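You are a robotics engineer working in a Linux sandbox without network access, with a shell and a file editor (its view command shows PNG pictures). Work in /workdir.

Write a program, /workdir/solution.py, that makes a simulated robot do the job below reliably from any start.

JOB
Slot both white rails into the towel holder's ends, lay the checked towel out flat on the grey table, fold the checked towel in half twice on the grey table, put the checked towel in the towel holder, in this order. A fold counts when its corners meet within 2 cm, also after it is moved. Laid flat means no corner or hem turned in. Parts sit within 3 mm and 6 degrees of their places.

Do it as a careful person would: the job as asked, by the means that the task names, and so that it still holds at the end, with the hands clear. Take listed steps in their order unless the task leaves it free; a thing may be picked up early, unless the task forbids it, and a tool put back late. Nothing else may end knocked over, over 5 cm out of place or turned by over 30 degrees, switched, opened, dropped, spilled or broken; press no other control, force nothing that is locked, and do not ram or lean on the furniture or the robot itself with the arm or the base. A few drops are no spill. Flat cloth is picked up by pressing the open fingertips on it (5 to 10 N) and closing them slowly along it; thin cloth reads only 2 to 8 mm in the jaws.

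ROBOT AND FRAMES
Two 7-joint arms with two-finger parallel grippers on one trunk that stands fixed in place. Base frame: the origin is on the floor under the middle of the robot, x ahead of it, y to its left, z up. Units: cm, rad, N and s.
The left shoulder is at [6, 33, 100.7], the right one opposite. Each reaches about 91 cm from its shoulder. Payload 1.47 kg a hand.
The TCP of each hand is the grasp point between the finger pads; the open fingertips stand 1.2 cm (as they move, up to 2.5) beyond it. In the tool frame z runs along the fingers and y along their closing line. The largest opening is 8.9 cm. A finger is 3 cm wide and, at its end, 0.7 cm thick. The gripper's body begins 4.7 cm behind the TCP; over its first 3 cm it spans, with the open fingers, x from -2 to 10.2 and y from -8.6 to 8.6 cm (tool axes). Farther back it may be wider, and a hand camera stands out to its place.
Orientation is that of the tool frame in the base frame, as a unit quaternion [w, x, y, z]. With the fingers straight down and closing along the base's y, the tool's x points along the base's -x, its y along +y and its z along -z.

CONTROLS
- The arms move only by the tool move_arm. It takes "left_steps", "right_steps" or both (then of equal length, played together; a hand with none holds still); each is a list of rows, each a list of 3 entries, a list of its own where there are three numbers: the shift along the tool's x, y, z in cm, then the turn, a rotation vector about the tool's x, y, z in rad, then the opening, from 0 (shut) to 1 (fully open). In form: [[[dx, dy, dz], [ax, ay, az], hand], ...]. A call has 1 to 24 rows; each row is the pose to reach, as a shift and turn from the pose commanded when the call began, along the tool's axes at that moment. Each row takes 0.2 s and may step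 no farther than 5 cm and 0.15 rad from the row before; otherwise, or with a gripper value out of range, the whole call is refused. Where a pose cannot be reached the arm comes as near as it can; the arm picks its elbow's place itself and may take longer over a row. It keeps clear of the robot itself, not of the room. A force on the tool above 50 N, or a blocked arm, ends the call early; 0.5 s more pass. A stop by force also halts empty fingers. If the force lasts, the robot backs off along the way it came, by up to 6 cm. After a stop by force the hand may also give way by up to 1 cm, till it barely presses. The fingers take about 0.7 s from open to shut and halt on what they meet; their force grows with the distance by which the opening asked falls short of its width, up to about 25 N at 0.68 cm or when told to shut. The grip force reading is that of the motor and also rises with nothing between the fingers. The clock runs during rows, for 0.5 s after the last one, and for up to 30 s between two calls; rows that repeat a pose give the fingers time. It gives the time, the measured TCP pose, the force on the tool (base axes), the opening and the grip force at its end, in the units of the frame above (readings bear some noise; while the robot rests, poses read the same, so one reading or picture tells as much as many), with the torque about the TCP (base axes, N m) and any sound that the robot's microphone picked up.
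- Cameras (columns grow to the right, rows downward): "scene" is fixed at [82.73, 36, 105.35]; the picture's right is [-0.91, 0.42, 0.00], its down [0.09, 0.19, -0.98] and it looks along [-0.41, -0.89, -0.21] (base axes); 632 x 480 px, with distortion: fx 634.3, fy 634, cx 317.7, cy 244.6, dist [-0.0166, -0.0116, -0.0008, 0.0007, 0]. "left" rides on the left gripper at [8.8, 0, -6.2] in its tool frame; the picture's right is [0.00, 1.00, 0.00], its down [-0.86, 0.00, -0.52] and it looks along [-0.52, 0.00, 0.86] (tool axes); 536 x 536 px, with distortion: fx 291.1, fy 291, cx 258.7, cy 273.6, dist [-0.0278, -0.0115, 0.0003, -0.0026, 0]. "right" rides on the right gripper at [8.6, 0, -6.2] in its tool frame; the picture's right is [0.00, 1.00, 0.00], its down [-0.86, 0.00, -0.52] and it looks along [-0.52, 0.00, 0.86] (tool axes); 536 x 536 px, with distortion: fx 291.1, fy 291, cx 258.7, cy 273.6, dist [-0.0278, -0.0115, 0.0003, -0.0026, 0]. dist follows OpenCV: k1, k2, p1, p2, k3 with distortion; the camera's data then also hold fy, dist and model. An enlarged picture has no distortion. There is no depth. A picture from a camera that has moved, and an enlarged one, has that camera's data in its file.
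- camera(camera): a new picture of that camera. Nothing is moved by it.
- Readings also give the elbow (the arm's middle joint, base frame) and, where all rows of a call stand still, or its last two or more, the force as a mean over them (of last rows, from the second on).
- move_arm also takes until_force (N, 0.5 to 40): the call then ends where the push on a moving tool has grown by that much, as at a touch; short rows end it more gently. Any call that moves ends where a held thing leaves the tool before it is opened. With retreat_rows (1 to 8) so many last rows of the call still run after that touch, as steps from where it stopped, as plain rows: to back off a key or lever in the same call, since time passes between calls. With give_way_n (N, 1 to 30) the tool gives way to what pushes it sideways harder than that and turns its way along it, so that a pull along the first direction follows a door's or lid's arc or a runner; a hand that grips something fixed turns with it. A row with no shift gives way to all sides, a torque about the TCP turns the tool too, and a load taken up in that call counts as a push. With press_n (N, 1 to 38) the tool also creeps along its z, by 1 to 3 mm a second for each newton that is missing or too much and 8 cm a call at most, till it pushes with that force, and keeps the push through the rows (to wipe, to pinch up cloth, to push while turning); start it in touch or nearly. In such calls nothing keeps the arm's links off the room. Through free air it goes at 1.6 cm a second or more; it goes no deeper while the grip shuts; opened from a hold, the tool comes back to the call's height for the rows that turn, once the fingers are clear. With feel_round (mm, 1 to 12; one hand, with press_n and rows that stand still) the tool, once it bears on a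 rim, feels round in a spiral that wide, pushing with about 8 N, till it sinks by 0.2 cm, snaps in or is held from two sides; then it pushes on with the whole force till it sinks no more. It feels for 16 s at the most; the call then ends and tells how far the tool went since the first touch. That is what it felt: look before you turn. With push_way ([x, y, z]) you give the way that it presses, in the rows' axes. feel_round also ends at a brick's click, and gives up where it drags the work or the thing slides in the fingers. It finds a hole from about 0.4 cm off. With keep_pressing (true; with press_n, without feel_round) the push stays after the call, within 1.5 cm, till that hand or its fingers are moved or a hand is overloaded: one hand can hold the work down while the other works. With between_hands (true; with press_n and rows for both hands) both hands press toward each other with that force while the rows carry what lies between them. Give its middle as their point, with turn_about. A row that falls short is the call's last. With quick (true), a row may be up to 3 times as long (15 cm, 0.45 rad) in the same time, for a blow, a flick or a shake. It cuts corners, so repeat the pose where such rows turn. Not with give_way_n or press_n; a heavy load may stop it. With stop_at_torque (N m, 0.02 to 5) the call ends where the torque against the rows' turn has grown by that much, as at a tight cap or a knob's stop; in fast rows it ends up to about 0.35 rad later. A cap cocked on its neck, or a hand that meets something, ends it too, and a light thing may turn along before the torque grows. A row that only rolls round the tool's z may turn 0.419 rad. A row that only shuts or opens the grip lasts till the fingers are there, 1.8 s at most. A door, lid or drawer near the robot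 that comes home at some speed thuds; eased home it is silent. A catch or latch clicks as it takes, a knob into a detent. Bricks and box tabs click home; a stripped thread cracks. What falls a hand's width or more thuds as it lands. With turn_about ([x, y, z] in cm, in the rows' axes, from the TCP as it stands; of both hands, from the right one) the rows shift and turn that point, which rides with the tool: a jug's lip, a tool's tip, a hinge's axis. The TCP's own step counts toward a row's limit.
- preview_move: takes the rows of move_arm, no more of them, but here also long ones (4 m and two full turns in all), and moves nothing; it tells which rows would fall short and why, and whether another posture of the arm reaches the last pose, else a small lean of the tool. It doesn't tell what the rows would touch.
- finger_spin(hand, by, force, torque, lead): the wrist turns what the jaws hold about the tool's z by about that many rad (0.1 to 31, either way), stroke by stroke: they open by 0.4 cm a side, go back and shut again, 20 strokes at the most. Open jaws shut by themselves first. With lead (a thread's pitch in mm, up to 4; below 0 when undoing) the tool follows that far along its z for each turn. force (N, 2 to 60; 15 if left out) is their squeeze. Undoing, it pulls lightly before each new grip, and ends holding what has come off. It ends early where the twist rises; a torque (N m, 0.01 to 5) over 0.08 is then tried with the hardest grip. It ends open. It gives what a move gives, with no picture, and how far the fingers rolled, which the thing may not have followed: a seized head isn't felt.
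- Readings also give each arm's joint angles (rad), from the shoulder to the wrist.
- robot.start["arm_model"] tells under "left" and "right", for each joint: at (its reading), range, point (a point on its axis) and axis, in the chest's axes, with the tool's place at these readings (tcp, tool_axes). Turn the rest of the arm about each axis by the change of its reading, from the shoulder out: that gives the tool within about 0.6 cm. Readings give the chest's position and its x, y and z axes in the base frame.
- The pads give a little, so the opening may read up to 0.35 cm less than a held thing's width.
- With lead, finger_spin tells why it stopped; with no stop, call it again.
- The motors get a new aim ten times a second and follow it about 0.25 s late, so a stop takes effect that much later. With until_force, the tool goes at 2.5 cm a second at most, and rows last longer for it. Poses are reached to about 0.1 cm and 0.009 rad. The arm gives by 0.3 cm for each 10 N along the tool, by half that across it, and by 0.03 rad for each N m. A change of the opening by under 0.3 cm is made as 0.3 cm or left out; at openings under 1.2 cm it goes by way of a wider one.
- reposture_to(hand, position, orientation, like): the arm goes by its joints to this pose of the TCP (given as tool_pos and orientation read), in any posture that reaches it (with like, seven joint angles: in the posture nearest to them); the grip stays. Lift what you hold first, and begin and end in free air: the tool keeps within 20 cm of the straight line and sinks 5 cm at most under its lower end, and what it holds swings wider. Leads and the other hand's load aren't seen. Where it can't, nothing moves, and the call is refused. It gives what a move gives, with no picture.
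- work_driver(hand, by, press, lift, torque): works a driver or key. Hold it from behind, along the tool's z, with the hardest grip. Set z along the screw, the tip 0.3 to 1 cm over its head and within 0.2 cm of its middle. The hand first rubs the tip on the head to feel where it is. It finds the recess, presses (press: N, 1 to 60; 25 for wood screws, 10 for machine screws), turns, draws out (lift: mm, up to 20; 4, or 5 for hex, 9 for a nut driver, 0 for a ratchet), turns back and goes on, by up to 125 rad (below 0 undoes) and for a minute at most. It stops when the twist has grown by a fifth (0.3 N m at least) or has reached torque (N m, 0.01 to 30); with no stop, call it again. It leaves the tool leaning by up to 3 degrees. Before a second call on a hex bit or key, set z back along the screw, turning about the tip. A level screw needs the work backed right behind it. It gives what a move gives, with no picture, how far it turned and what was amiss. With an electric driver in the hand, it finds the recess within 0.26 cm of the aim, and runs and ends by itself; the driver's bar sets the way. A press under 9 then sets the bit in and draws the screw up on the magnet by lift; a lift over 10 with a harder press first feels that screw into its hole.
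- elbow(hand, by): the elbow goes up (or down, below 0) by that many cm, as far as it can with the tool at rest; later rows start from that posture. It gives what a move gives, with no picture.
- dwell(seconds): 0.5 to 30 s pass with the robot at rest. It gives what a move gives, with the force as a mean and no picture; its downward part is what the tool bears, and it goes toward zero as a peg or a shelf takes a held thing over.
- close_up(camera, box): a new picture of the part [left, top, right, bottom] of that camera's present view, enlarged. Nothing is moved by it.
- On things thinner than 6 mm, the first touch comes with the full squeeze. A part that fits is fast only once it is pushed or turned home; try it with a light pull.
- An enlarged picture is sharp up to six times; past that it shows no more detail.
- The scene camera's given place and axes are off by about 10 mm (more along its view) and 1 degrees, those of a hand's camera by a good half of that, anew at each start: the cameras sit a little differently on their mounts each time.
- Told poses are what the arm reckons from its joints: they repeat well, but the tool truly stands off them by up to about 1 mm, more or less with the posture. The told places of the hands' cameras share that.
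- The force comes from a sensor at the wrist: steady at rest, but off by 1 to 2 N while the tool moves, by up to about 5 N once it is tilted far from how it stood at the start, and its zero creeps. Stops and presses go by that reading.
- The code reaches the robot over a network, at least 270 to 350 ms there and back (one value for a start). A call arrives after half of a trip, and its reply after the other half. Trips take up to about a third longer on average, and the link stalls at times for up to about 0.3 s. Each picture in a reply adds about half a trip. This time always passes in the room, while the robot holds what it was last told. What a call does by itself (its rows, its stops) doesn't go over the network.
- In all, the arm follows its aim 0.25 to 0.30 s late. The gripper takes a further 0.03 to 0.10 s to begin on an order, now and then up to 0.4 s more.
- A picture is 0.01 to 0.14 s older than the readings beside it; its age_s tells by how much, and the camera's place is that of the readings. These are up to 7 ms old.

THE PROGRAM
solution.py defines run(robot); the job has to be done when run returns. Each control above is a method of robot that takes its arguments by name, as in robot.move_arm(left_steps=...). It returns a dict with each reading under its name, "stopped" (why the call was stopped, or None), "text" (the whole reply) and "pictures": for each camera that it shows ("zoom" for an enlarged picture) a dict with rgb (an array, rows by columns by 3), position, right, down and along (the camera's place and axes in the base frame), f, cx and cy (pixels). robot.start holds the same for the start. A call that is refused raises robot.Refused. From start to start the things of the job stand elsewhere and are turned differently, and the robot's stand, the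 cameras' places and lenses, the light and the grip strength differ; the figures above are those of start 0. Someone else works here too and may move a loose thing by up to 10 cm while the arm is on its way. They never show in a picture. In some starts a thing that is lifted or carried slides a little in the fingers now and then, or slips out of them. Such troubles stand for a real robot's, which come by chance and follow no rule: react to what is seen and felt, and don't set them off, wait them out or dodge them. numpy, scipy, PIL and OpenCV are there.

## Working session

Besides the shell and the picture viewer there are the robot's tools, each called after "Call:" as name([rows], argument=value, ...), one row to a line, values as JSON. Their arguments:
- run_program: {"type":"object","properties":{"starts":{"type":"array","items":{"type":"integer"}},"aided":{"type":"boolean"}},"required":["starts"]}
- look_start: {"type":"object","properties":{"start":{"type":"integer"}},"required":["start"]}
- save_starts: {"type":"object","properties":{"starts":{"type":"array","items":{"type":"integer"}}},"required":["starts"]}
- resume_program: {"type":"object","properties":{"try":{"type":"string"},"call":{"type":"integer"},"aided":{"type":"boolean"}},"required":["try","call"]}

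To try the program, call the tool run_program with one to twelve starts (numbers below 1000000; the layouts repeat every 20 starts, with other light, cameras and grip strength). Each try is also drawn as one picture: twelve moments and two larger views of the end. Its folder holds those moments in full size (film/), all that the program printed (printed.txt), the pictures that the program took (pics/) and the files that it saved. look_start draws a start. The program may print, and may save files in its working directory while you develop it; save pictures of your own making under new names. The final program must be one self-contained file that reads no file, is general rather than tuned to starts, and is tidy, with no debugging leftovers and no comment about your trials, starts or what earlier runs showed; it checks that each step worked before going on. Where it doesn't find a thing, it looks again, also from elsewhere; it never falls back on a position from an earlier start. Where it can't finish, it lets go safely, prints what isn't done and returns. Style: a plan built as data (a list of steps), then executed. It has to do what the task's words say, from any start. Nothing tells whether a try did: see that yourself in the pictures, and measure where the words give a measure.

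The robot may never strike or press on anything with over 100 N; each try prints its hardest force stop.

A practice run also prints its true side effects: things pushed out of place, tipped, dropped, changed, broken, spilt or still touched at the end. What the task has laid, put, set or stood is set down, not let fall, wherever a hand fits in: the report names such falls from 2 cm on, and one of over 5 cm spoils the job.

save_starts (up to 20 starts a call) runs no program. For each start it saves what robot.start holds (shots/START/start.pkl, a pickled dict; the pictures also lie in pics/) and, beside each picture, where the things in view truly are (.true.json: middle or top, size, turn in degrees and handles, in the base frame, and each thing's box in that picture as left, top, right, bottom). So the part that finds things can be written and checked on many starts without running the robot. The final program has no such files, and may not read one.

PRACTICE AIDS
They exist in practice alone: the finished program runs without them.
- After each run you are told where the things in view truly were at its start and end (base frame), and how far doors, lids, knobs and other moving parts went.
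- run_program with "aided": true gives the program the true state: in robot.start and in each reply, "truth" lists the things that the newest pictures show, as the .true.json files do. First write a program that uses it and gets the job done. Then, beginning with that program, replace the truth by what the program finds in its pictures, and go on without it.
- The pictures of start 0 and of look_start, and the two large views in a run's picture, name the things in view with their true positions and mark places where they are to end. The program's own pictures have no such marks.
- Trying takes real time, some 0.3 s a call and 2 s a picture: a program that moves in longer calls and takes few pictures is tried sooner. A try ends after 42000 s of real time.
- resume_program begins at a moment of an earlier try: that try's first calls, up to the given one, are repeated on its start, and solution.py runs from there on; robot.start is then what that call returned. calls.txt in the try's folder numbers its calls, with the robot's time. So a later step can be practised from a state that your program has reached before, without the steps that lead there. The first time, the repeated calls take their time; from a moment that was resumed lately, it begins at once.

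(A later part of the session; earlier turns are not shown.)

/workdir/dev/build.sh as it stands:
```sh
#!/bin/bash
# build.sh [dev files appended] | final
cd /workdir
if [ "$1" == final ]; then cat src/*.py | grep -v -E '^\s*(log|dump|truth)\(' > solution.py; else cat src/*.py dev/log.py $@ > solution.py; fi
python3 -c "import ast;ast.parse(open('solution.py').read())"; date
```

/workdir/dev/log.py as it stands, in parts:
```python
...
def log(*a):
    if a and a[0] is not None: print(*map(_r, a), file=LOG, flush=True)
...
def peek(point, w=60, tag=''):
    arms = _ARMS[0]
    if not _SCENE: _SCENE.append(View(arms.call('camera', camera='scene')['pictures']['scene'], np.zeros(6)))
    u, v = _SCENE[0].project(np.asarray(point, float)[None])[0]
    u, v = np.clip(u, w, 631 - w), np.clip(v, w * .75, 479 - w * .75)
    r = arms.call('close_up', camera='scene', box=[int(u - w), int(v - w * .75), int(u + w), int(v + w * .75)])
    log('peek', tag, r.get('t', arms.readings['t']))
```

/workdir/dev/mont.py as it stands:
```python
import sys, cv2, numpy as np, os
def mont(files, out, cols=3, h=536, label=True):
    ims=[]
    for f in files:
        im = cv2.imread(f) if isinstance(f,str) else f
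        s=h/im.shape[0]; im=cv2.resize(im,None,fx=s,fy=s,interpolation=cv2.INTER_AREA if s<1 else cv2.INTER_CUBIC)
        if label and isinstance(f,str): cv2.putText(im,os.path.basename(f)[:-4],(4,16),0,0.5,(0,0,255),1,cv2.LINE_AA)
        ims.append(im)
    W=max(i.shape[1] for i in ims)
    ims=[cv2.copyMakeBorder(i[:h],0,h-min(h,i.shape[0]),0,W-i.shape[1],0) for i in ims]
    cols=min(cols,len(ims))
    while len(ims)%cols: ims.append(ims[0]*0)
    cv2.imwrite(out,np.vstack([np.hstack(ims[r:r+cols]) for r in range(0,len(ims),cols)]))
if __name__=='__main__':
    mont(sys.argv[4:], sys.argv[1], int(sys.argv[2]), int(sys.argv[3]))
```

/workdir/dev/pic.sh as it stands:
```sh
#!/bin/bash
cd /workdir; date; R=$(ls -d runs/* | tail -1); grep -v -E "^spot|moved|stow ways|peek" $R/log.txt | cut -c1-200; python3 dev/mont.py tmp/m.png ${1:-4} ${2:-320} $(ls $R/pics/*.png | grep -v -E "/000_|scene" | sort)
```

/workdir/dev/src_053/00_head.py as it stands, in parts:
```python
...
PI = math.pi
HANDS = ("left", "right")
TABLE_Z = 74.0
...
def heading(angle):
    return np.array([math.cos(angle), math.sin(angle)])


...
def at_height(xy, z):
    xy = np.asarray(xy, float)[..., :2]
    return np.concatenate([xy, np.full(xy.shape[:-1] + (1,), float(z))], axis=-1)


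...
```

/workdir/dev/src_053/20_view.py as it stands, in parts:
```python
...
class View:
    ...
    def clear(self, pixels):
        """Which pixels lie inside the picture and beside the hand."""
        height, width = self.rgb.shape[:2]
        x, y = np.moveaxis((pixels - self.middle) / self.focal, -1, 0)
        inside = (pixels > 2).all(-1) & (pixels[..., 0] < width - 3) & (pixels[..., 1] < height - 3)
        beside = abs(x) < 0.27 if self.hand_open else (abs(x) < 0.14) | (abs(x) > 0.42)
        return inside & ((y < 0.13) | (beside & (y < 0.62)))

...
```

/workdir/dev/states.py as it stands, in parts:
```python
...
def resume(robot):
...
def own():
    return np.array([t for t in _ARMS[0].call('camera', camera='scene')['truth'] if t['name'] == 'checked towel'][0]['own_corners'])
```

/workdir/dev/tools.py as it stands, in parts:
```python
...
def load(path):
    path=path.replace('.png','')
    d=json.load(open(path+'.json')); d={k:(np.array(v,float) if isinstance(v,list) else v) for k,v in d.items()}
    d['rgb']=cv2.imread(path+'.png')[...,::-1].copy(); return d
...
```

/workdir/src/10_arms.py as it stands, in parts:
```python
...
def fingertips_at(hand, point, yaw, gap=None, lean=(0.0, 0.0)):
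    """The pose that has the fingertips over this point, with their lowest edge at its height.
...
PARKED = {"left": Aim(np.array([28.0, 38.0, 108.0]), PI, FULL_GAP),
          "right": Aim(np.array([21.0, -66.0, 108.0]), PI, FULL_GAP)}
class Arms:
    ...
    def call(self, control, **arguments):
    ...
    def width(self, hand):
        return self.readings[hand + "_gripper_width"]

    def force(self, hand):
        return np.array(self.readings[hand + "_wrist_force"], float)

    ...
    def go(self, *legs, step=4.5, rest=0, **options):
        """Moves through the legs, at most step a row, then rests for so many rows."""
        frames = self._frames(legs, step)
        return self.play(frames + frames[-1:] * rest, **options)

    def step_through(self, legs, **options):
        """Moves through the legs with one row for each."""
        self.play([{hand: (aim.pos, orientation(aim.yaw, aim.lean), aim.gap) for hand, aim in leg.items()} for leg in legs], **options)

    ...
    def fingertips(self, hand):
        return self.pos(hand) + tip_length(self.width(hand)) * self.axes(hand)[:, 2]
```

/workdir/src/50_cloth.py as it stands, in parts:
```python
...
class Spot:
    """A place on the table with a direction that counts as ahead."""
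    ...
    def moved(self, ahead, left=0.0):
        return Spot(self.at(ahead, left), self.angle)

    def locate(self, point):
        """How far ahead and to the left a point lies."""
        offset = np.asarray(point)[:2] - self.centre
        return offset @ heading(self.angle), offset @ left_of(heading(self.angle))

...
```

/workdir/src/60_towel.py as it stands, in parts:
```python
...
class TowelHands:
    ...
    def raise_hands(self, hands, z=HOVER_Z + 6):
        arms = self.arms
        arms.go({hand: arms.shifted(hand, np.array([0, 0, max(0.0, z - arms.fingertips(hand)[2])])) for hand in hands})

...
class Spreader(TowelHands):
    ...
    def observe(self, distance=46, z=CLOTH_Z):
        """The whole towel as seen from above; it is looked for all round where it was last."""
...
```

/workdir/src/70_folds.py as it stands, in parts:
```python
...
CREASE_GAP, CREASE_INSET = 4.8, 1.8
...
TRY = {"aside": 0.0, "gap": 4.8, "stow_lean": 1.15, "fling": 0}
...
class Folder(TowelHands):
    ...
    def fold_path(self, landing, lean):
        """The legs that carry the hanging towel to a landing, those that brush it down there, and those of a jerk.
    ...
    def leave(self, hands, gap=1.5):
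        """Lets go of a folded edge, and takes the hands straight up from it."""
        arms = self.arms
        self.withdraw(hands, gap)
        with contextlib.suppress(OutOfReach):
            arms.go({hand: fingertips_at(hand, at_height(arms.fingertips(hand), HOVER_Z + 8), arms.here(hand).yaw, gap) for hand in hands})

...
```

View /workdir/start0/pics/000_scene.png

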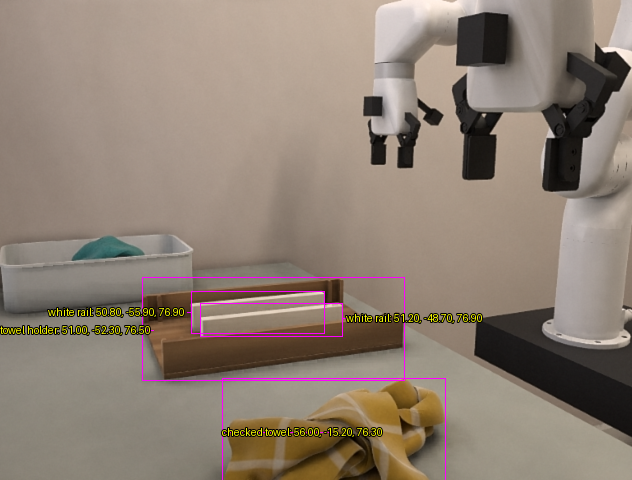

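```bash
cd /workdir; for r in 065 066 067 068 069 071; do echo "== $r"; grep -v -E "^spot|moved|stow ways|peek|^cloth" runs/${r}_*/log.txt | cut -c1-220; done; cat dev/h15.py dev/h16.py
```

```text
== 065
landing [ 56.   -10.17] 0.0 1.3
   TRUTH [[0.5, -1.0, 4.0], [-0.6, 1.2, 4.0], [-0.2, 0.6, 3.8], [0.4, -0.9, 3.7]] [59.92 -8.32] 0.06 95.2 pairs [0.3 0.7 2.5 1.6 1.8 2.3]
   TRUTH [[0.3, 0.4, 6.8], [-1.1, 0.0, 4.9], [0.0, 0.1, 5.1], [0.8, -0.5, 5.1]] [78.  1.] 0.08 95.1 pairs [2.  1.1 2.4 1.  1.8 2. ]
   TRUTH [[-0.2, 0.4, 0.7], [-0.9, 0.3, 0.1], [0.2, 0.0, 0.1], [0.8, -0.7, 0.5]] [70.78  1.1 ] 0.19 78.8 pairs [1.5 1.1 0.9 1.  0.8 2. ]
   TRUTH [[-0.1, 0.4, 0.7], [-0.6, 0.3, 0.1], [0.2, -0.0, 0.1], [0.5, -0.6, 0.6]] [63.35  1.12] 0.26 76.4 pairs [1.2 0.9 0.8 0.8 0.8 1.6]
scoop [ 55.08 -17.94  74.45] 0.84
   TRUTH [[-0.2, 0.3, 0.7], [-0.7, 0.3, 0.1], [0.2, 0.0, 0.1], [0.5, -0.6, 0.6]] [63.45  1.3 ] 0.24 78.3 pairs [1.1 0.9 0.8 0.8 0.8 1.6]
scooped x [19.7 19.7 19.4 18.8] y [-7.8 -7.3 -8.2 -8.5] z [0.7 0.1 0.1 0.6] max 1.58 0.84
hang x [7.1 0.6 1.9 2.8] y [-3.8 -8.2 -9.5 -9.9] z [9.2 7.7 8.8 9.7] max 8.03 0.52
0.0 0 DOWN x [19.5 19.7 18.8 18.3] y [ -2.6  -8.7 -10.3 -10.8] z [3.6 0.9 0.9 1.1] max 8.65 0.56
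hang x [ 4.7 -0.6  0.8  1.8] y [ -1.8  -8.8 -10.7 -11.1] z [ 8.6  7.6  9.  10.2] max 9.94 0.52
0.0 1 DOWN x [19.6 19.7 18.7 18.1] y [ -2.2  -8.8 -10.8 -10.7] z [3.4 0.9 0.9 2.2] max 8.97 0.56
hang x [ 4.5 -0.9 -0.2  1.3] y [ -1.4  -8.8 -11.5 -11.6] z [ 8.5  7.4  9.3 10.6] max 11.12 0.52
0.3 0 DOWN x [19.6 20.2 18.7 17.5] y [ -2.4  -8.3 -10.8 -10.8] z [3.5 0.9 0.9 3.2] max 8.9 0.52
hang x [ 4.8 -0.5 -0.   1.4] y [ -1.5  -8.7 -11.4 -11.5] z [ 9.   7.7  9.6 11. ] max 11.03 0.52
-0.3 0 DOWN x [19.3 19.5 18.3 17. ] y [ -2.6  -8.2 -10.7 -10.8] z [3.6 0.9 0.9 3.1] max 8.58 0.52
   TRUTH [[1.1, 5.4, 3.5], [0.9, -0.2, 0.9], [-0.4, -2.6, 0.9], [-1.7, -2.6, 3.1]] [ 60.97 -60.8 ] 0.26 78.5 pairs [8.5 2.7 6.2 2.6 8.5 4.2]
== 066
landing [ 56.   -10.17] 0.0 1.3
   TRUTH [[0.5, -1.0, 4.0], [-0.6, 1.1, 4.0], [-0.2, 0.6, 3.8], [0.4, -0.8, 3.7]] [59.92 -8.35] 0.06 95.2 pairs [0.3 0.7 2.4 1.6 1.8 2.3]
   TRUTH [[0.3, 0.4, 6.8], [-1.0, 0.1, 4.9], [-0.0, 0.1, 5.1], [0.8, -0.5, 5.1]] [78.12  0.95] 0.07 95.1 pairs [2.  1.  2.3 1.  1.8 1.9]
   TRUTH [[-0.1, 0.5, 0.8], [-0.9, 0.2, 0.1], [0.2, 0.0, 0.1], [0.8, -0.8, 0.5]] [70.6   1.38] 0.2 79.0 pairs [1.6 1.1 1.1 1.1 0.9 2. ]
   TRUTH [[-0.1, 0.4, 0.8], [-0.7, 0.3, 0.1], [0.2, 0.1, 0.1], [0.7, -0.7, 0.5]] [63.23  1.23] 0.26 76.5 pairs [1.4 0.9 0.9 1.  0.8 1.8]
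scoop [ 55.15 -17.96  74.26] 0.8
   TRUTH [[-0.1, 0.3, 0.7], [-0.8, 0.3, 0.1], [0.2, 0.0, 0.1], [0.7, -0.7, 0.5]] [63.2   1.77] 0.23 78.6 pairs [1.3 1.  0.9 0.9 0.7 1.8]
scooped x [20.1 20.1 19.8 19.2] y [-7.7 -7.  -8.  -8.5] z [0.7 0.1 0.1 0.5] max 1.85 0.8
lifted x [ 2.5 -0.4  1.4  2.1] y [-7.6 -6.5 -8.1 -7.8] z [9.6 7.4 8.7 9.4] max 3.8 0.71
hang x [ 3.2 -0.2  2.2  2.9] y [-7.5 -6.5 -8.  -7.6] z [9.9 7.8 9.  9.8] max 4.09 0.71
1.15 0 DOWN x [19.7 21.1 20.  19.8] y [-8.6 -6.7 -8.7 -8.7] z [1.3 0.9 0.9 1.2] max 2.46 0.69
hang x [3.8 0.9 3.  3.5] y [-7.8 -6.  -7.8 -7.6] z [10.   7.6  9.2  9.7] max 4.08 0.64
1.15 1 DOWN x [20.2 21.4 20.1 20.1] y [-8.  -6.  -8.4 -8. ] z [1.4 0.9 0.9 1.2] max 2.78 0.64
hang x [ 2.  -0.2  1.2  1.8] y [-8.2 -6.  -8.4 -8. ] z [9.  6.9 8.5 8.7] max 3.76 0.64
0.7 0 DOWN x [19.7 21.4 20.1 20.1] y [-8.4 -6.1 -8.5 -8.3] z [1.3 0.9 0.9 1.2] max 2.93 0.64
   TRUTH [[-0.7, -0.5, 1.3], [1.2, 1.6, 0.9], [-0.3, -0.6, 0.9], [-0.2, -0.5, 1.2]] [ 62.9  -60.75] 0.26 77.5 pairs [0.5 2.7 2.9 0.4 0.6 2.5]
== 067
landing [ 56.   -10.17] 0.0 1.4
   TRUTH [[0.5, -1.1, 4.1], [-0.8, 1.4, 4.1], [-0.3, 0.7, 3.9], [0.5, -1.0, 3.8]] [59.98 -8.2 ] 0.06 95.1 pairs [0.3 0.9 2.8 1.9 2.  2.7]
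   TRUTH [[0.2, 0.4, 6.9], [-1.0, 0.0, 4.7], [0.0, 0.1, 5.0], [0.7, -0.6, 5.1]] [78.57  0.97] 0.08 95.0 pairs [2.1 1.  2.5 1.  1.9 1.8]
   TRUTH [[0.2, 0.5, 4.2], [-0.8, 0.0, 2.1], [-0.0, 0.1, 2.3], [0.7, -0.7, 2.4]] [77.33  0.97] 0.08 92.3 pairs [2.2 0.8 2.4 1.1 2.  1.7]
   TRUTH [[-0.0, 0.4, 0.7], [-0.6, 0.2, 0.1], [0.1, 0.1, 0.1], [0.6, -0.6, 0.5]] [63.23  1.15] 0.26 76.5 pairs [1.2 0.7 0.9 0.9 0.7 1.6]
scoop [ 55.14 -15.77  74.29] 0.71
   TRUTH [[-0.0, 0.3, 0.6], [-0.6, 0.3, 0.1], [0.1, 0.1, 0.1], [0.6, -0.7, 0.5]] [63.52  0.8 ] 0.21 78.9 pairs [1.2 0.7 0.8 1.  0.5 1.6]
scooped x [16.9 16.9 16.8 16. ] y [-8.2 -7.6 -8.3 -8.8] z [0.6 0.1 0.1 0.5] max 1.61 0.71
lifted x [ 1.6 -0.6  0.6  1.4] y [-9.1 -6.  -7.2 -8.5] z [9.7 6.4 7.3 9.3] max 5.03 0.69
hang x [ 1.4 -0.8  0.3  1.2] y [-9.3 -5.6 -6.9 -8.7] z [10.1  6.7  7.6  9.8] max 5.48 0.64
0.2 0 DOWN x [15.9 18.7 18.1 16.2] y [-9.5 -6.3 -7.3 -9.2] z [1.1 0.9 1.  1.1] max 4.32 0.64
hang x [0.7 0.1 0.9 0.6] y [-9.4 -5.1 -6.8 -9. ] z [10.8  6.6  7.9 10.3] max 6.1 0.64
0.6 0 DOWN x [15.5 19.  18.1 15.8] y [-9.9 -5.8 -7.3 -9.5] z [1.  0.9 0.9 0.9] max 5.38 0.64
   TRUTH [[-1.7, -1.7, 1.0], [2.0, 2.2, 0.9], [1.0, 0.7, 0.9], [-1.4, -1.3, 0.9]] [ 61.67 -60.82] 0.25 78.5 pairs [0.5 1.8 5.4 3.1 3.6 4.9]
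== 068
landing [ 56.   -10.17] 0.0 1.4
   TRUTH [[0.5, -1.1, 4.0], [-0.8, 1.4, 4.0], [-0.2, 0.7, 3.8], [0.4, -1.0, 3.7]] [59.95 -8.3 ] 0.06 95.2 pairs [0.3 0.9 2.8 1.8 2.  2.7]
   TRUTH [[0.2, 0.5, 7.0], [-1.0, 0.1, 4.9], [-0.1, 0.1, 5.1], [0.8, -0.6, 5.2]] [78.15  0.92] 0.08 95.2 pairs [2.2 0.9 2.5 1.1 2.  1.9]
   TRUTH [[0.2, 0.5, 4.3], [-0.8, 0.1, 2.1], [-0.1, 0.1, 2.4], [0.7, -0.6, 2.5]] [77.4   1.03] 0.08 92.4 pairs [2.2 0.8 2.4 1.1 2.  1.7]
   TRUTH [[0.0, 0.2, 0.7], [-0.6, 0.2, 0.1], [0.0, 0.1, 0.1], [0.5, -0.6, 0.5]] [63.17  1.25] 0.25 76.5 pairs [1.  0.6 0.8 0.9 0.6 1.4]
scooping [ 55.07 -18.    74.28] 1.2 [-0.2 -4.   5.7] [0.01 0.21]
scoop [ 55.   -17.77  74.18] 0.69
   TRUTH [[0.0, 0.2, 0.7], [-0.6, 0.3, 0.1], [0.0, 0.1, 0.1], [0.5, -0.5, 0.5]] [63.17  1.02] 0.23 77.1 pairs [0.9 0.6 0.9 0.9 0.6 1.4]
scooped x [19.  19.1 18.9 18.3] y [-8.  -7.4 -8.  -8.5] z [0.7 0.1 0.1 0.5] max 1.42 0.69
lifted x [ 2.1 -0.2  1.3  1.9] y [-9.  -6.8 -8.3 -7.7] z [9.5 6.5 7.8 8.8] max 4.37 0.64
hang x [ 3.  -0.2  1.5  2.1] y [-8.7 -6.3 -7.5 -7. ] z [9.6 6.6 7.5 8.9] max 5.04 0.64
0.2 0 DOWN x [18.1 20.4 19.5 18.1] y [-9.6 -7.4 -8.9 -9. ] z [1.3 0.9 0.9 1.2] max 3.29 0.64
hang x [ 2.8 -0.5  1.2  1.6] y [-7.7 -6.  -7.7 -7. ] z [9.9 6.6 7.6 9. ] max 4.97 0.6
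0.6 0 DOWN x [18.2 20.7 19.7 18.4] y [-9.2 -6.8 -8.7 -8.3] z [1.4 0.9 0.9 1.3] max 3.58 0.6
   TRUTH [[-1.1, -0.9, 1.4], [1.6, 1.4, 0.9], [0.5, -0.5, 0.9], [-0.8, -0.1, 1.3]] [ 62.45 -61.02] 0.26 78.1 pairs [0.9 2.2 3.6 1.4 1.7 2.9]
== 069
landed x [14.9 14.3 15.  15.4] y [-0.1 -0.1 -0.5 -1. ] z [0.7 0.1 0.1 0.6] max 1.51 0.41 [-0.1  1.1  0.4]
opened x [14.9 14.3 15.  15.4] y [-0.2 -0.1 -0.5 -1. ] z [0.7 0.1 0.1 0.6] max 1.51 1.81 [-0.4  1.4  0. ]
turned x [16.9 16.3 16.9 17.3] y [-1.5 -1.5 -1.9 -2.5] z [0.6 0.1 0.1 0.6] max 1.5 1.81 [-0.1  1.4 -0.1]
half x [20.  19.4 20.  20.2] y [-3.8 -3.7 -4.2 -4.8] z [0.6 0.1 0.1 0.6] max 1.45 1.81 [0.1 1.4 0.1]
slid x [22.9 22.3 22.8 22.9] y [-6.5 -6.2 -6.8 -7.5] z [0.6 0.1 0.1 0.6] max 1.52 1.81 [0.  1.2 0.5]
shut x [23.3 22.7 23.2 23.3] y [-7.1 -6.8 -7.4 -8.1] z [0.6 0.1 0.1 0.6] max 1.52 0.43 [-0.3  0.9  1.4]
== 071
landed x [15.2 14.6 15.2 15.7] y [-0.1 -0.1 -0.4 -0.9] z [0.6 0.1 0.1 0.6] max 1.45 0.41 [-0.1 -0.6 -0.5]
inserted x [15.1 14.4 15.1 15.5] y [ 0.4  0.4  0.1 -0.5] z [0.6 0.1 0.1 0.5] max 1.48 4.8 [ 0.   0.  -0.8]
shut x [14.7 14.  14.7 15.2] y [ 0.6  0.6  0.3 -0.3] z [0.7 0.1 0.1 0.5] max 1.55 0.41 [1.5 0.7 0.6]
handed x [14.5 13.8 14.5 15. ] y [ 0.6  0.6  0.3 -0.3] z [0.6 0.1 0.1 0.6] max 1.58 0.41 [ 0.5 -0.4 -1. ]
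hang x [1.8 0.2 1.4 2.3] y [2.6 1.3 1.7 2.5] z [6.9 5.8 6.  6.3] max 2.42 0.41 [ 0.5  0.3 -1.8]
1.2 DOWN x [12.4 12.7 12.9 12.7] y [5.3 0.8 0.8 1.4] z [0.9 0.9 1.1 1.3] max 4.51 0.41 [ 0.4 -0.3 -0.1]
hang x [0.3 0.3 0.9 0.9] y [3.  0.9 1.2 2.5] z [6.6 6.  5.9 6. ] max 2.19 0.41 [ 0.9  0.  -1.5]
0.7 DOWN x [12.5 12.8 13.1 12.9] y [6.2 1.4 1.4 1.8] z [0.9 0.9 1.1 1.2] max 4.82 0.41 [0.6 0.  0.1]
free x [12.5 12.8 13.1 13. ] y [6.3 1.4 1.4 1.8] z [0.9 0.9 1.1 1.2] max 4.92 2.0 [ 0.6 -0.4 -0.8]
def rel(fo, tag, angle):
    C = own(); s = Spot(fo.arms.fingertips('right')[:2], angle)
    L = np.array([[*s.locate(c), c[2] - 74] for c in C])
    log(tag, 'x', L[:, 0].round(1), 'y', L[:, 1].round(1), 'z', L[:, 2].round(1), 'max', max(np.linalg.norm(a - b) for a in C for b in C), fo.arms.width('right'))
def run(robot):
    global SCOOP_DEPTH
    n, plan, arms, eye, work, sp, fo = resume(robot)
    arms.gap = dict.fromkeys(HANDS, 0.0); arms.holding = set(HANDS)
    TRY.update(SET); SCOOP_DEPTH = DEPTH
    fo.fold(SECOND_FOLD)
    sp.observe(36, TABLE_Z + .8)
    fo.take_packet()
    rel(fo, 'scooped', fo.closed_edge()[0].angle)
    peek(arms.fingertips('right'), 90)
    for k, (lean, quick) in enumerate(VARIANTS):
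        carry, drape = fo.stow_path(*fo.way[:2], lean)
        if k == 0:
            arms.go(*carry[:3], step=2.5, rest=2); rel(fo, 'lifted', fo.closed_edge()[0].angle); peek(arms.fingertips('right') - [0, 0, 7], 130)
            arms.go(*carry[3:], step=2.5, rest=3)
        else: arms.go(drape[3], drape[2], drape[1], carry[-1], step=2.5, rest=3)
        rel(fo, 'hang', fo.way[1]); peek(arms.fingertips('right') - [0, 0, 7], 90)
        if quick:
            arms.go(*drape[:2], step=2); arms.step_through(drape[2:], quick=True)
        else: arms.go(*drape, step=2)
        rel(fo, f'{lean} {quick} DOWN', fo.way[1])
    fo.leave(['right'], 2.5); truth('scene')
    sp.where = work.holder.centre[:2]; sp.observe(30, FLOOR_Z + .8)
SET = dict(fling=1, stow_lean=0.2)
DEPTH = 5.0
VARIANTS = [(0.2, 0), (0.6, 0)]
def rel(fo, tag, s):
    C = own()
    L = np.array([[*s.locate(c), c[2] - 74] for c in C])
    log(tag, 'x', L[:, 0].round(1), 'y', L[:, 1].round(1), 'z', L[:, 2].round(1), 'max', max(np.linalg.norm(a - b) for a in C for b in C), fo.arms.width('left'), fo.arms.force('left'))
def run(robot):
    n, plan, arms, eye, work, sp, fo = resume(robot)
    arms.gap = dict.fromkeys(HANDS, 0.0); arms.holding = set(HANDS)
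    TRY.update(fling=1)
    landing = Spot(np.array([56., -17.]), 0.0)
    carry, brush, jerk = fo.fold_path(landing, 1.3)
    arms.go(carry[0], step=2.5); arms.go(*carry[1:], step=2, rest=3); arms.go(*brush, step=2); arms.step_through(jerk, quick=True)
    base = landing.moved(-(fo.flap - 1.2) / 2, fo.half + CREASE_INSET)
    rel(fo, 'landed', base)
    fo.leave(['right']); arms.go({'right': PARKED['right']})
    turn = fo.turns['left']
    def at(v, u, swing, gap, z=0.25, lean=LEAN):
        a = base.angle - swing
        return {'left': fingertips_at('left', at_height(base.at(v, -u), TABLE_Z + z), a + turn, gap, lean * heading(a))}
    arms.holding.clear()
    arms.go(at(0, 1.8, 0, GAP), rest=2); rel(fo, 'opened', base); peek(arms.fingertips('left') + [4, 0, 2], 100)
    arms.go(at(0.8, 2.4, PI / 4, GAP), at(2.2, DEPTH, PI / 2, GAP), step=0.7); rel(fo, 'turned', base); peek(arms.fingertips('left') + [2, 0, 2], 100)
    arms.call('camera', camera='left')
    arms.go(at(5.5, DEPTH, PI / 2, GAP), step=0.7); rel(fo, 'half', base); arms.call('camera', camera='left')
    arms.go(at(END, DEPTH, PI / 2, GAP), step=0.7); rel(fo, 'slid', base); peek(arms.fingertips('left') + [0, 0, 2], 100)
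    arms.go(at(END, DEPTH, PI / 2, 0.0), rest=1); rel(fo, 'shut', base); arms.call('camera', camera='left')
    drop = 23.6 - DEPTH
    arms.go(at(END, DEPTH + 1, PI / 2, 0.0, 4, 1.0), at(END, DEPTH + 4, PI / 2, 0.0, 9, 1.15), at(END, 18, PI / 2, 0.0, drop + 4, 1.15), step=2.5, rest=2)
    rel(fo, 'hang', Spot(arms.fingertips('left')[:2], -PI / 2)); peek(arms.fingertips('left') - [0, 0, 7], 150)
    end = Spot(np.array([44., -8.]), 0.0)
    def to(ahead, z, lean): return {'left': fingertips_at('left', at_height(end.at(ahead), TABLE_Z + z), turn, 0.0, lean * heading(0))}
    arms.go(to(drop + 8, drop + 4, 1.15), step=2.5, rest=3); peek(arms.fingertips('left') - [0, 0, 7], 150)
    arms.go(to(drop + 8, drop - 1, 1.15), to(drop - 3, drop - 6, 1.15), to(4, 4, 0.7), to(2, 2, 0.5), to(0, 1.0, 0.45), step=2)
    rel(fo, 'down', end)
    fo.leave(['left'], 2.0); rel(fo, 'free', end)
    sp.where = end.at(8); sp.observe(26, TABLE_Z + .8)
GAP, LEAN, DEPTH, END = 1.8, 0.8, 2.8, 9.0
```

```bash
cd /workdir
cat > dev/h19.py <<'E'
def rel(fo, tag, s):
    C = own()
    L = np.array([[*s.locate(c), c[2] - 74] for c in C])
    log(tag, 'x', L[:, 0].round(1), 'y', L[:, 1].round(1), 'z', L[:, 2].round(1), 'max', max(np.linalg.norm(a - b) for a in C for b in C), fo.arms.width('left'), fo.arms.force('left'))
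def run(robot):
    n, plan, arms, eye, work, sp, fo = resume(robot)
    arms.gap = dict.fromkeys(HANDS, 0.0); arms.holding = set(HANDS)
    TRY.update(fling=1)
    landing = Spot(np.array([56., -17.]), 0.0)
    carry, brush, jerk = fo.fold_path(landing, 1.3)
    arms.go(carry[0], step=2.5); arms.go(*carry[1:], step=2, rest=3); arms.go(*brush, step=2); arms.step_through(jerk, quick=True)
    base = landing.moved(-(fo.flap - 1.2) / 2, fo.half + CREASE_INSET)
    rel(fo, 'landed', base)
    fo.leave(['right'])
    def pin(z): return {'right': fingertips_at('right', at_height(base.at(8, -PIN), TABLE_Z + z), base.angle + PI / 2, 7.0)}
    arms.go(pin(9), rest=1); arms.go(pin(0.9), step=1.5); arms.step_through([pin(0.6)] * 4, press_n=6, keep_pressing=True)
    log('pin', arms.fingertips('right'), arms.force('right'))
    turn = fo.turns['left']
    def at(v, u, swing, gap, z=0.25, lean=LEAN):
        a = base.angle - swing
        centre = base.at(v, -u) + (gap / 2 * math.cos(lean)) * heading(a)
        return {'left': fingertips_at('left', at_height(centre, TABLE_Z + z), a + turn, gap, lean * heading(a))}
    arms.holding.clear()
    arms.go(at(0, 1.8, 0, GAP), rest=2); rel(fo, 'opened', base); peek(arms.fingertips('left') + [4, 0, 2], 100)
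    arms.go(at(0.8, 2.2, PI / 4, GAP), at(2.2, DEPTH, PI / 2, GAP), step=0.7); rel(fo, 'turned', base); peek(arms.fingertips('left') + [2, 0, 2], 100)
    arms.call('camera', camera='left')
    arms.go(at(6, DEPTH, PI / 2, GAP), step=1); rel(fo, 'half', base); arms.call('camera', camera='left')
    arms.go(at(END, DEPTH, PI / 2, GAP), step=1); rel(fo, 'slid', base); peek(arms.fingertips('left') + [0, 0, 2], 100); arms.call('camera', camera='left')
    fo.raise_hands(['right']); arms.go({'right': PARKED['right']})
    arms.step_through([at(END, DEPTH, PI / 2, g) for g in (2.5, 1.9, 1.3, 0.0, 0.0)]); rel(fo, 'shut', base); arms.call('camera', camera='left')
    arms.holding.add('left')
    drop = 23.6 - DEPTH
    arms.go(at(END, DEPTH + 1, PI / 2, 0.0, 4, 0.8), at(END, DEPTH + 4, PI / 2, 0.0, 9, 0.8), at(END, 18, PI / 2, 0.0, drop + 4, 0.6), step=2.5, rest=2)
    rel(fo, 'hang', Spot(arms.fingertips('left')[:2], -PI / 2)); peek(arms.fingertips('left') - [0, 0, 7], 150)
    end = Spot(np.array([44., -8.]), 0.0)
    def to(ahead, z, lean): return {'left': fingertips_at('left', at_height(end.at(ahead), TABLE_Z + z), turn, 0.0, lean * heading(0))}
    arms.go(to(drop + 8, drop + 4, 0.6), step=2.5, rest=3); peek(arms.fingertips('left') - [0, 0, 7], 150)
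    arms.go(to(drop + 8, drop - 1, 0.6), to(drop - 3, drop - 6, 0.6), to(4, 4, 0.6), to(2, 2, 0.5), to(0, 1.0, 0.45), step=2)
    rel(fo, 'down', end)
    fo.leave(['left'], 2.0); rel(fo, 'free', end)
    sp.where = end.at(8); sp.observe(26, TABLE_Z + .8)
GAP, LEAN, DEPTH, END, PIN = 3.2, 0.85, 2.0, 10.0, 14.0
E
bash dev/build.sh dev/states.py dev/h19.py; python3 dev/undef.py; sed -n 1,12p dev/mkstate.py | cut -c1-200; grep -n "def own" -A6 dev/mkstate.py | cut -c1-200
```

```text
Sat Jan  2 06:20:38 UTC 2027
undefined set()
unused set()
unknown attrs set()
"""mkstate.py RUN:t ... -> dev/states.py (states of earlier tries, keyed by time, for resume_program)"""
import sys, pickle, zlib, base64, numpy as np
def slim(o):
    if isinstance(o, dict):
        if o.get('_class') == 'Chart': return {k: v for k, v in o.items() if k != 'points'}
        return {k: slim(v) for k, v in o.items()}
    if isinstance(o, list): return [slim(v) for v in o]
    if isinstance(o, np.ndarray) and o.size > 1000: return o.round(1).astype(np.float16)
    return o
out = {}
for a in sys.argv[1:]:
    run, t = a.split(':')
25:def own():
26-    return np.array([t for t in _ARMS[0].call('camera', camera='scene')['truth'] if t['name'] == 'checked towel'][0]['own_corners'])
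27-''')
```

Call:
resume_program(try="059_start200", call=160, aided=true)

```text
start 200: the program crashed; ended at 493 s after 33 calls; force stops 0; side effects: glass towel is still touched; picture: runs/073_start200/film.png
truly, at the start (base frame, cm): towel holder middle [51.0, -52.3, 76.5], turned -93.0 degrees; white rail middle [51.2, -48.7, 76.9], turned -3.0 degrees; white rail middle [50.8, -55.9, 76.9], turned -3.0 degrees; checked towel middle [56.0, -15.2, 76.3], its own corners [[46.2, -16.8, 74.1], [52.9, -24.6, 74.9], [69.2, -6.7, 74.1], [50.2, -18.6, 78.7]], 18% lying open; grey table top [68.5, -28.0, 74.0], turned 90.0 degrees; towel holder top [51.0, -52.3, 74.8], turned -93.0 degrees
truly, at the end (base frame, cm): towel holder middle [51.1, -52.3, 76.5], turned -93.0 degrees; white rail middle [66.7, -53.1, 76.9], turned -93.0 degrees; white rail middle [35.5, -51.4, 76.9], turned -93.0 degrees; checked towel middle [56.9, -17.9, 75.8], its own corners [[66.8, -10.0, 74.5], [66.4, -10.4, 74.1], [67.0, -10.7, 74.2], [67.1, -11.4, 74.5]], 20% lying open; grey table top [68.5, -28.0, 74.0], turned 90.0 degrees; laundry tub middle [60.1, 22.3, 78.2], turned -87.0 degrees
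Traceback (most recent call last):
  File "solution.py", line 2062, in run
    arms.go(at(END, DEPTH + 1, PI / 2, 0.0, 4, 0.8), at(END, DEPTH + 4, PI / 2, 0.0, 9, 0.8), at(END, 18, PI / 2, 0.0, drop + 4, 0.6), step=2.5, rest=2)
    ~~~~~~~^^^^^^^^^^^^^^^^^^^^^^^^^^^^^^^^^^^^^^^^^^^^^^^^^^^^^^^^^^^^^^^^^^^^^^^^^^^^^^^^^^^^^^^^^^^^^^^^^^^^^^^^^^^^^^^^^^^^^^^^^^^^^^^^^^^^^^^^^^^^^
  File "solution.py", line 275, in go
    return self.play(frames + frames[-1:] * rest, **options)
           ~~~~~~~~~^^^^^^^^^^^^^^^^^^^^^^^^^^^^^^^^^^^^^^^^
  File "solution.py", line 269, in play
    raise OutOfReach(next(line for line in reply["text"].splitlines() if "out of reach" in line))
<run_path>.OutOfReach: left hand out of reach, approached as far as the arm can: row 6 (row 6: joint 7 at its end (1 is at the shoulder); short by 2.2 cm and 0.035 rad)
```

```bash
cd /workdir; bash dev/pic.sh
```

```text
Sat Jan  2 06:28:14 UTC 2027
landed x [15.1 14.5 15.2 15.6] y [-0.1 -0.1 -0.4 -1.1] z [0.7 0.1 0.1 0.6] max 1.57 0.41 [0.2 1.5 0.3]
pin [ 56.31 -19.14  74.51] [-0.6 -0.9  6. ]
opened x [15.1 14.5 15.2 15.6] y [-0.2 -0.1 -0.4 -1.1] z [0.7 0.1 0.1 0.6] max 1.57 3.21 [-0.2  1.1  0.2]
turned x [15.9 15.3 16.  16.4] y [-1.1 -1.  -1.3 -1.9] z [0.6 0.1 0.1 0.6] max 1.51 3.21 [-0.2  1.4  0. ]
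half x [18.4 17.9 18.4 18.5] y [-7.3 -7.  -7.5 -8.3] z [0.3 0.1 0.1 0.5] max 1.49 3.21 [-0.2  1.6 -0.2]
slid x [18.6 18.1 18.6 18.5] y [ -9.1  -9.   -9.5 -10.3] z [0.4 0.1 0.2 0.8] max 1.53 3.21 [-0.2  1.3  0. ]
shut x [19.1 18.6 19.2 19.2] y [-7.2 -7.4 -7.8 -8.6] z [0.4 0.1 0.2 0.5] max 1.41 0.41 [0.3 0.9 4.1]
```

View /workdir/tmp/m.png

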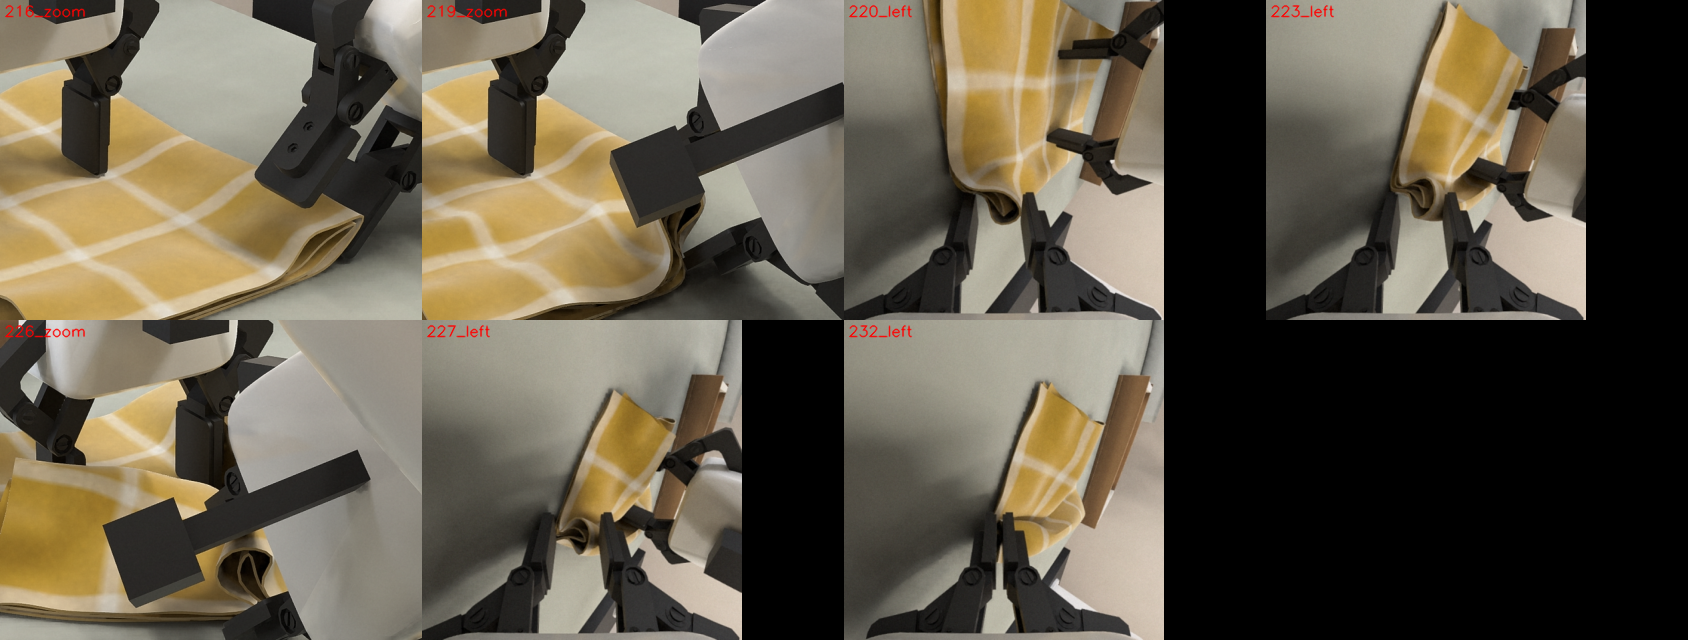

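```bash
cd /workdir; cat dev/h6.py; for d in runs/050_*; do if grep -q -i "scoop" $d/log.txt; then echo "== $d"; grep -E "VARIANT|variant|scoop|TRUTH|STEP" $d/log.txt | tail -9 | cut -c1-200; fi; done
```

```text
def zoom_on(point, half=60):
    arms = _ARMS[0]
    pic = arms.robot.start['pictures']['scene']
    u, v = View(pic, np.zeros(6)).project(np.asarray(point, float)[None])[0]
    u, v = np.clip(u, half + 1, 630 - half), np.clip(v, half + 1, 478 - half)
    arms.call('close_up', camera='scene', box=[int(u - half), int(v - half), int(u + half), int(v + half)])
def mock_stow(fo, **var):
    arms = fo.arms
    SCOOP.update(var); log('MOCK', SCOOP)
    fo.scoop()
    edge, length = fo.open_edge()
    turn, drop = closing_yaw("right", edge.centre, heading(edge.angle)) - edge.angle, length - SCOOP["depth"]
    def at(spot, z, lean=0.0):
        return {"right": fingertips_at("right", at_height(spot.centre, z), spot.angle + turn, 0.0, lean * heading(spot.angle))}
    fo.move(at(edge.moved(SCOOP["depth"] + 4), TABLE_Z + 9), at(edge.moved(length - 2), TABLE_Z + drop + 6), step=2)
    end = edge.moved(SCOOP["depth"])
    fo.move(at(end.moved(drop + 8), TABLE_Z + drop + 6), step=2.5, rest=3)
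    truth('scene'); zoom_on(arms.fingertips('right') - [0, 0, 9], 120)
    fo.move(at(end.moved(drop + 7), TABLE_Z + drop + 3.2), at(end.moved(drop - 4), TABLE_Z + drop - 2, SCOOP["lean"] / 3),
            at(end.moved(3), TABLE_Z + SCOOP["end_height"] + 2, SCOOP["lean"]), at(end, TABLE_Z + SCOOP["end_height"], SCOOP["lean"]), step=2)
    truth('scene')
    fo.withdraw(["right"], 2.5)
    fo.check(99, 99, TABLE_Z + 0.8)
def run(robot):
    k = layout(robot)
    SEED.update([dict(lift=4, pin=False, gap=4.8), dict(lift=7, pin=True, gap=4.8), dict(lift=7, pin=False, gap=5.6)][k % 3])
    log('VARIANT', k, SEED)
    arms = Arms(robot)
    plan = [replace(s, tries=min(s.tries, 2)) for s in make_plan(arms) if 'rail' not in s.name and 'holder again' not in s.name]
    plan = [replace(s, tries=1) if 'fold' in s.name or 'new middle' in s.name else s for s in plan]
    fo = _ARMS[4]
    plan = plan[:[s.name for s in plan].index('take up the folded towel')] + [
        Step('mock closed', partial(mock_stow, fo, side=-1, depth=(4.4, 5.5)[k % 2]), partial(park, arms), None, 1),
        Step('mock hem', partial(mock_stow, fo, side=1, depth=(4.4, 5.5)[k // 2 % 2]), partial(park, arms), None, 1)]
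    print([s.name for s in execute(plan)])
== runs/050_start120
   TRUTH [[1.3, 0.0, 5.3], [-2.0, -0.5, 4.0], [0.4, 0.1, 4.5], [0.4, 0.3, 4.2]] [62.02  0.98] 0.05 101.1 pairs [1.5 2.5 3.6 0.4 1.2 2.5]
   TRUTH [[0.3, 0.1, 0.6], [-1.2, -0.3, 0.1], [0.3, -0.0, 0.1], [0.5, 0.3, 0.3]] [59.57 -5.28] 0.24 77.6 pairs [0.4 1.5 1.6 0.4 0.5 1.8]
   TRUTH [[0.3, 0.0, 0.6], [-1.2, -0.3, 0.1], [0.3, -0.0, 0.2], [0.5, 0.3, 0.3]] [59.57 -5.25] 0.26 76.3 pairs [0.5 1.5 1.6 0.5 0.4 1.8]
STEP mock hem 568.5
scoop [50.84 -5.07 74.33] 1.04
   TRUTH [[-0.0, -0.6, 3.3], [-0.8, -0.2, 0.1], [0.6, 0.3, 0.1], [0.2, 0.6, 0.4]] [58.65 -5.08] 0.24 77.3 pairs [3.2 1.4 3.3 0.5 3.4 1.3]
   TRUTH [[1.9, -1.1, 26.0], [-6.4, 0.8, 8.7], [2.2, 0.7, 24.8], [2.4, -0.3, 25.7]] [ 45.15 -28.97] 0.1 101.5 pairs [ 1.  18.3 19.3  1.3  2.2 19.2]
   TRUTH [[3.0, 2.7, 2.3], [-9.6, -7.8, 0.1], [3.5, 2.3, 0.1], [3.1, 2.7, 0.2]] [55.1  -7.62] 0.25 77.9 pairs [ 2.1 16.5 16.5  0.6  2.3 16.5]
   TRUTH [[3.2, 2.8, 0.7], [-10.4, -7.6, 0.1], [3.5, 2.1, 0.1], [3.5, 2.7, 0.2]] [55.85 -7.7 ] 0.26 77.5 pairs [ 0.6 16.9 17.1  0.6  1.  17.3]
== runs/050_start123
   TRUTH [[1.4, 0.7, 5.5], [-2.9, -0.8, 2.2], [0.5, 0.2, 3.3], [1.0, 0.1, 3.7]] [52.9   8.05] 0.05 100.1 pairs [1.9 3.7 5.6 0.6 2.4 4.3]
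   TRUTH [[0.5, -1.6, 0.7], [-1.8, 1.8, 0.1], [0.6, -0.1, 0.1], [0.9, -0.1, 0.3]] [50.85  0.8 ] 0.25 77.9 pairs [1.6 3.1 4.1 0.4 1.6 3.3]
   TRUTH [[0.5, -1.6, 0.7], [-1.8, 1.8, 0.1], [0.6, -0.1, 0.1], [0.9, -0.1, 0.2]] [50.85  0.8 ] 0.27 76.2 pairs [1.6 3.1 4.1 0.3 1.6 3.3]
STEP mock hem 374.8
scoop [41.68 -0.54 74.35] 1.13
   TRUTH [[1.3, -1.6, 4.6], [-1.6, -0.6, 0.1], [-0.2, 1.1, 2.6], [0.6, 1.0, 2.3]] [47.83 -0.12] 0.22 78.6 pairs [3.5 3.3 5.4 0.9 3.7 3.5]
   TRUTH [[0.9, -0.5, 23.5], [-1.9, -0.2, 21.3], [0.3, 0.5, 22.2], [0.5, 0.2, 22.1]] [ 38.15 -23.7 ] 0.07 101.4 pairs [1.6 2.5 3.6 0.4 1.7 2.6]
   TRUTH [[1.6, 0.7, 1.1], [-4.0, -1.4, 0.1], [1.1, -0.4, 0.1], [1.2, 1.0, 0.1]] [48.15 -2.43] 0.25 79.0 pairs [1.1 5.3 6.2 1.4 1.6 5.8]
   TRUTH [[1.6, 0.7, 0.7], [-4.2, -1.2, 0.1], [1.1, -0.5, 0.1], [1.4, 1.1, 0.1]] [48.45 -2.57] 0.26 76.6 pairs [0.7 5.4 6.2 1.6 1.4 6.1]
== runs/050_start125
   TRUTH [[1.9, 0.2, 6.6], [-3.1, -0.7, 3.2], [0.7, 0.2, 5.3], [0.6, 0.4, 5.1]] [64.22 13.03] 0.06 100.8 pairs [2.  4.4 6.1 0.3 1.8 4.3]
   TRUTH [[0.6, -0.9, 0.7], [-1.9, 2.1, 0.1], [0.6, -1.0, 0.1], [0.6, -0.3, 0.3]] [60.58  5.58] 0.25 78.2 pairs [0.7 4.  4.  0.7 0.6 3.5]
   TRUTH [[0.6, -0.9, 0.7], [-1.9, 2.1, 0.1], [0.6, -1.0, 0.1], [0.6, -0.2, 0.3]] [60.58  5.6 ] 0.27 76.4 pairs [0.8 4.  4.  0.8 0.6 3.4]
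STEP mock hem 384.2
scoop [51.79  5.52 74.32] 1.31
   TRUTH [[0.7, -0.6, 1.0], [-2.7, 1.0, 1.5], [1.2, -0.5, 0.2], [0.9, 0.1, 0.5]] [59.23  5.9 ] 0.24 78.5 pairs [0.9 4.4 3.8 0.7 0.9 3.8]
   TRUTH [[2.9, -0.8, 24.3], [-2.2, -2.6, 9.0], [-1.9, 3.1, 23.1], [1.2, 0.2, 23.2]] [ 45.25 -17.23] 0.1 101.4 pairs [ 2.2 15.2 16.2  4.2  6.2 14.9]
   TRUTH [[2.9, 2.4, 0.3], [-9.5, -5.8, 0.7], [3.5, 0.4, 0.1], [3.0, 2.9, 0.1]] [56.57  2.17] 0.24 78.3 pairs [ 0.5 14.4 14.9  2.5  2.1 15.2]
   TRUTH [[3.4, 2.2, 0.5], [-10.0, -5.5, 0.6], [3.1, 0.5, 0.1], [3.4, 2.7, 0.1]] [57.08  1.87] 0.25 78.3 pairs [ 0.6 14.4 15.5  2.2  1.8 15.7]
== runs/050_start131
   TRUTH [[2.3, -0.0, 6.5], [-4.3, -0.8, 4.3], [1.0, 0.4, 5.1], [0.9, 0.5, 5.1]] [62.98  2.02] 0.05 101.0 pairs [2.  5.5 7.  0.1 2.  5.4]
   TRUTH [[1.4, -0.8, 0.7], [-3.6, 1.3, 0.1], [1.1, -0.5, 0.1], [1.1, 0.1, 0.3]] [60.3  -5.15] 0.25 78.2 pairs [0.9 5.  5.4 0.6 0.7 4.9]
   TRUTH [[1.4, -0.8, 0.7], [-3.6, 1.3, 0.1], [1.1, -0.5, 0.1], [1.1, 0.1, 0.3]] [60.3  -5.15] 0.27 76.4 pairs [0.9 5.  5.4 0.6 0.7 4.9]
STEP mock hem 348.4
scoop [51.42 -5.9  74.38] 1.44
   TRUTH [[1.6, -0.4, 2.1], [-3.2, 0.4, 0.3], [0.8, -0.3, 1.5], [0.8, 0.3, 1.7]] [58.95 -5.6 ] 0.24 77.5 pairs [1.1 4.2 5.3 0.6 1.1 4.3]
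   TRUTH [[1.0, -0.2, 25.6], [-2.7, 0.4, 23.1], [1.2, -0.3, 24.6], [0.6, 0.0, 25.0]] [ 47.62 -29.02] 0.07 101.1 pairs [0.7 4.2 4.5 0.8 1.  3.8]
   TRUTH [[1.2, 0.9, 1.2], [-3.0, -1.0, 0.1], [1.3, -1.2, 0.1], [0.6, 1.2, 0.7]] [58.02 -6.32] 0.25 78.8 pairs [0.8 4.3 4.7 2.6 2.4 4.3]
   TRUTH [[1.5, 0.7, 0.4], [-3.5, -0.3, 0.1], [0.6, -1.4, 0.1], [1.2, 1.0, 0.1]] [59.35 -6.6 ] 0.27 76.5 pairs [0.5 4.2 5.1 2.5 2.3 4.9]
```

```bash
cd /workdir; python3 - <<'E'
import json,glob,numpy as np,math
for n in range(20):
    fs=glob.glob(f'shots/{n}/pics/*scene*.true.json') or glob.glob(f'shots/{n}/*.true.json') or glob.glob(f'shots/{n}/**/*.true.json',recursive=True)
    T={}
    for f in glob.glob(f'shots/{n}/**/*.true.json',recursive=True):
        d=json.load(open(f)); d=d if isinstance(d,list) else d.get('things',d)
        for t in d: T.setdefault(t['name']+('T' if 'top' in t and 'middle' not in t else ''),t)
    h=T.get('towel holder'); w=T.get('checked towel'); tb=T.get('grey tableT')
    if h: 
        c=np.array(h['middle'][:2]); 
        print(n,c,'turn',h.get('turn_degrees',h.get('turn')), 'dL %.0f dR %.0f'%(np.linalg.norm(c-[6,33]),np.linalg.norm(c-[6,-33])), 'towel',w and w['middle'][:2],'edge',tb and tb['top'][0]-39)
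print(h)
E
```

```text
Traceback (most recent call last):
  File "<stdin>", line 10, in <module>
KeyError: 'middle'
```

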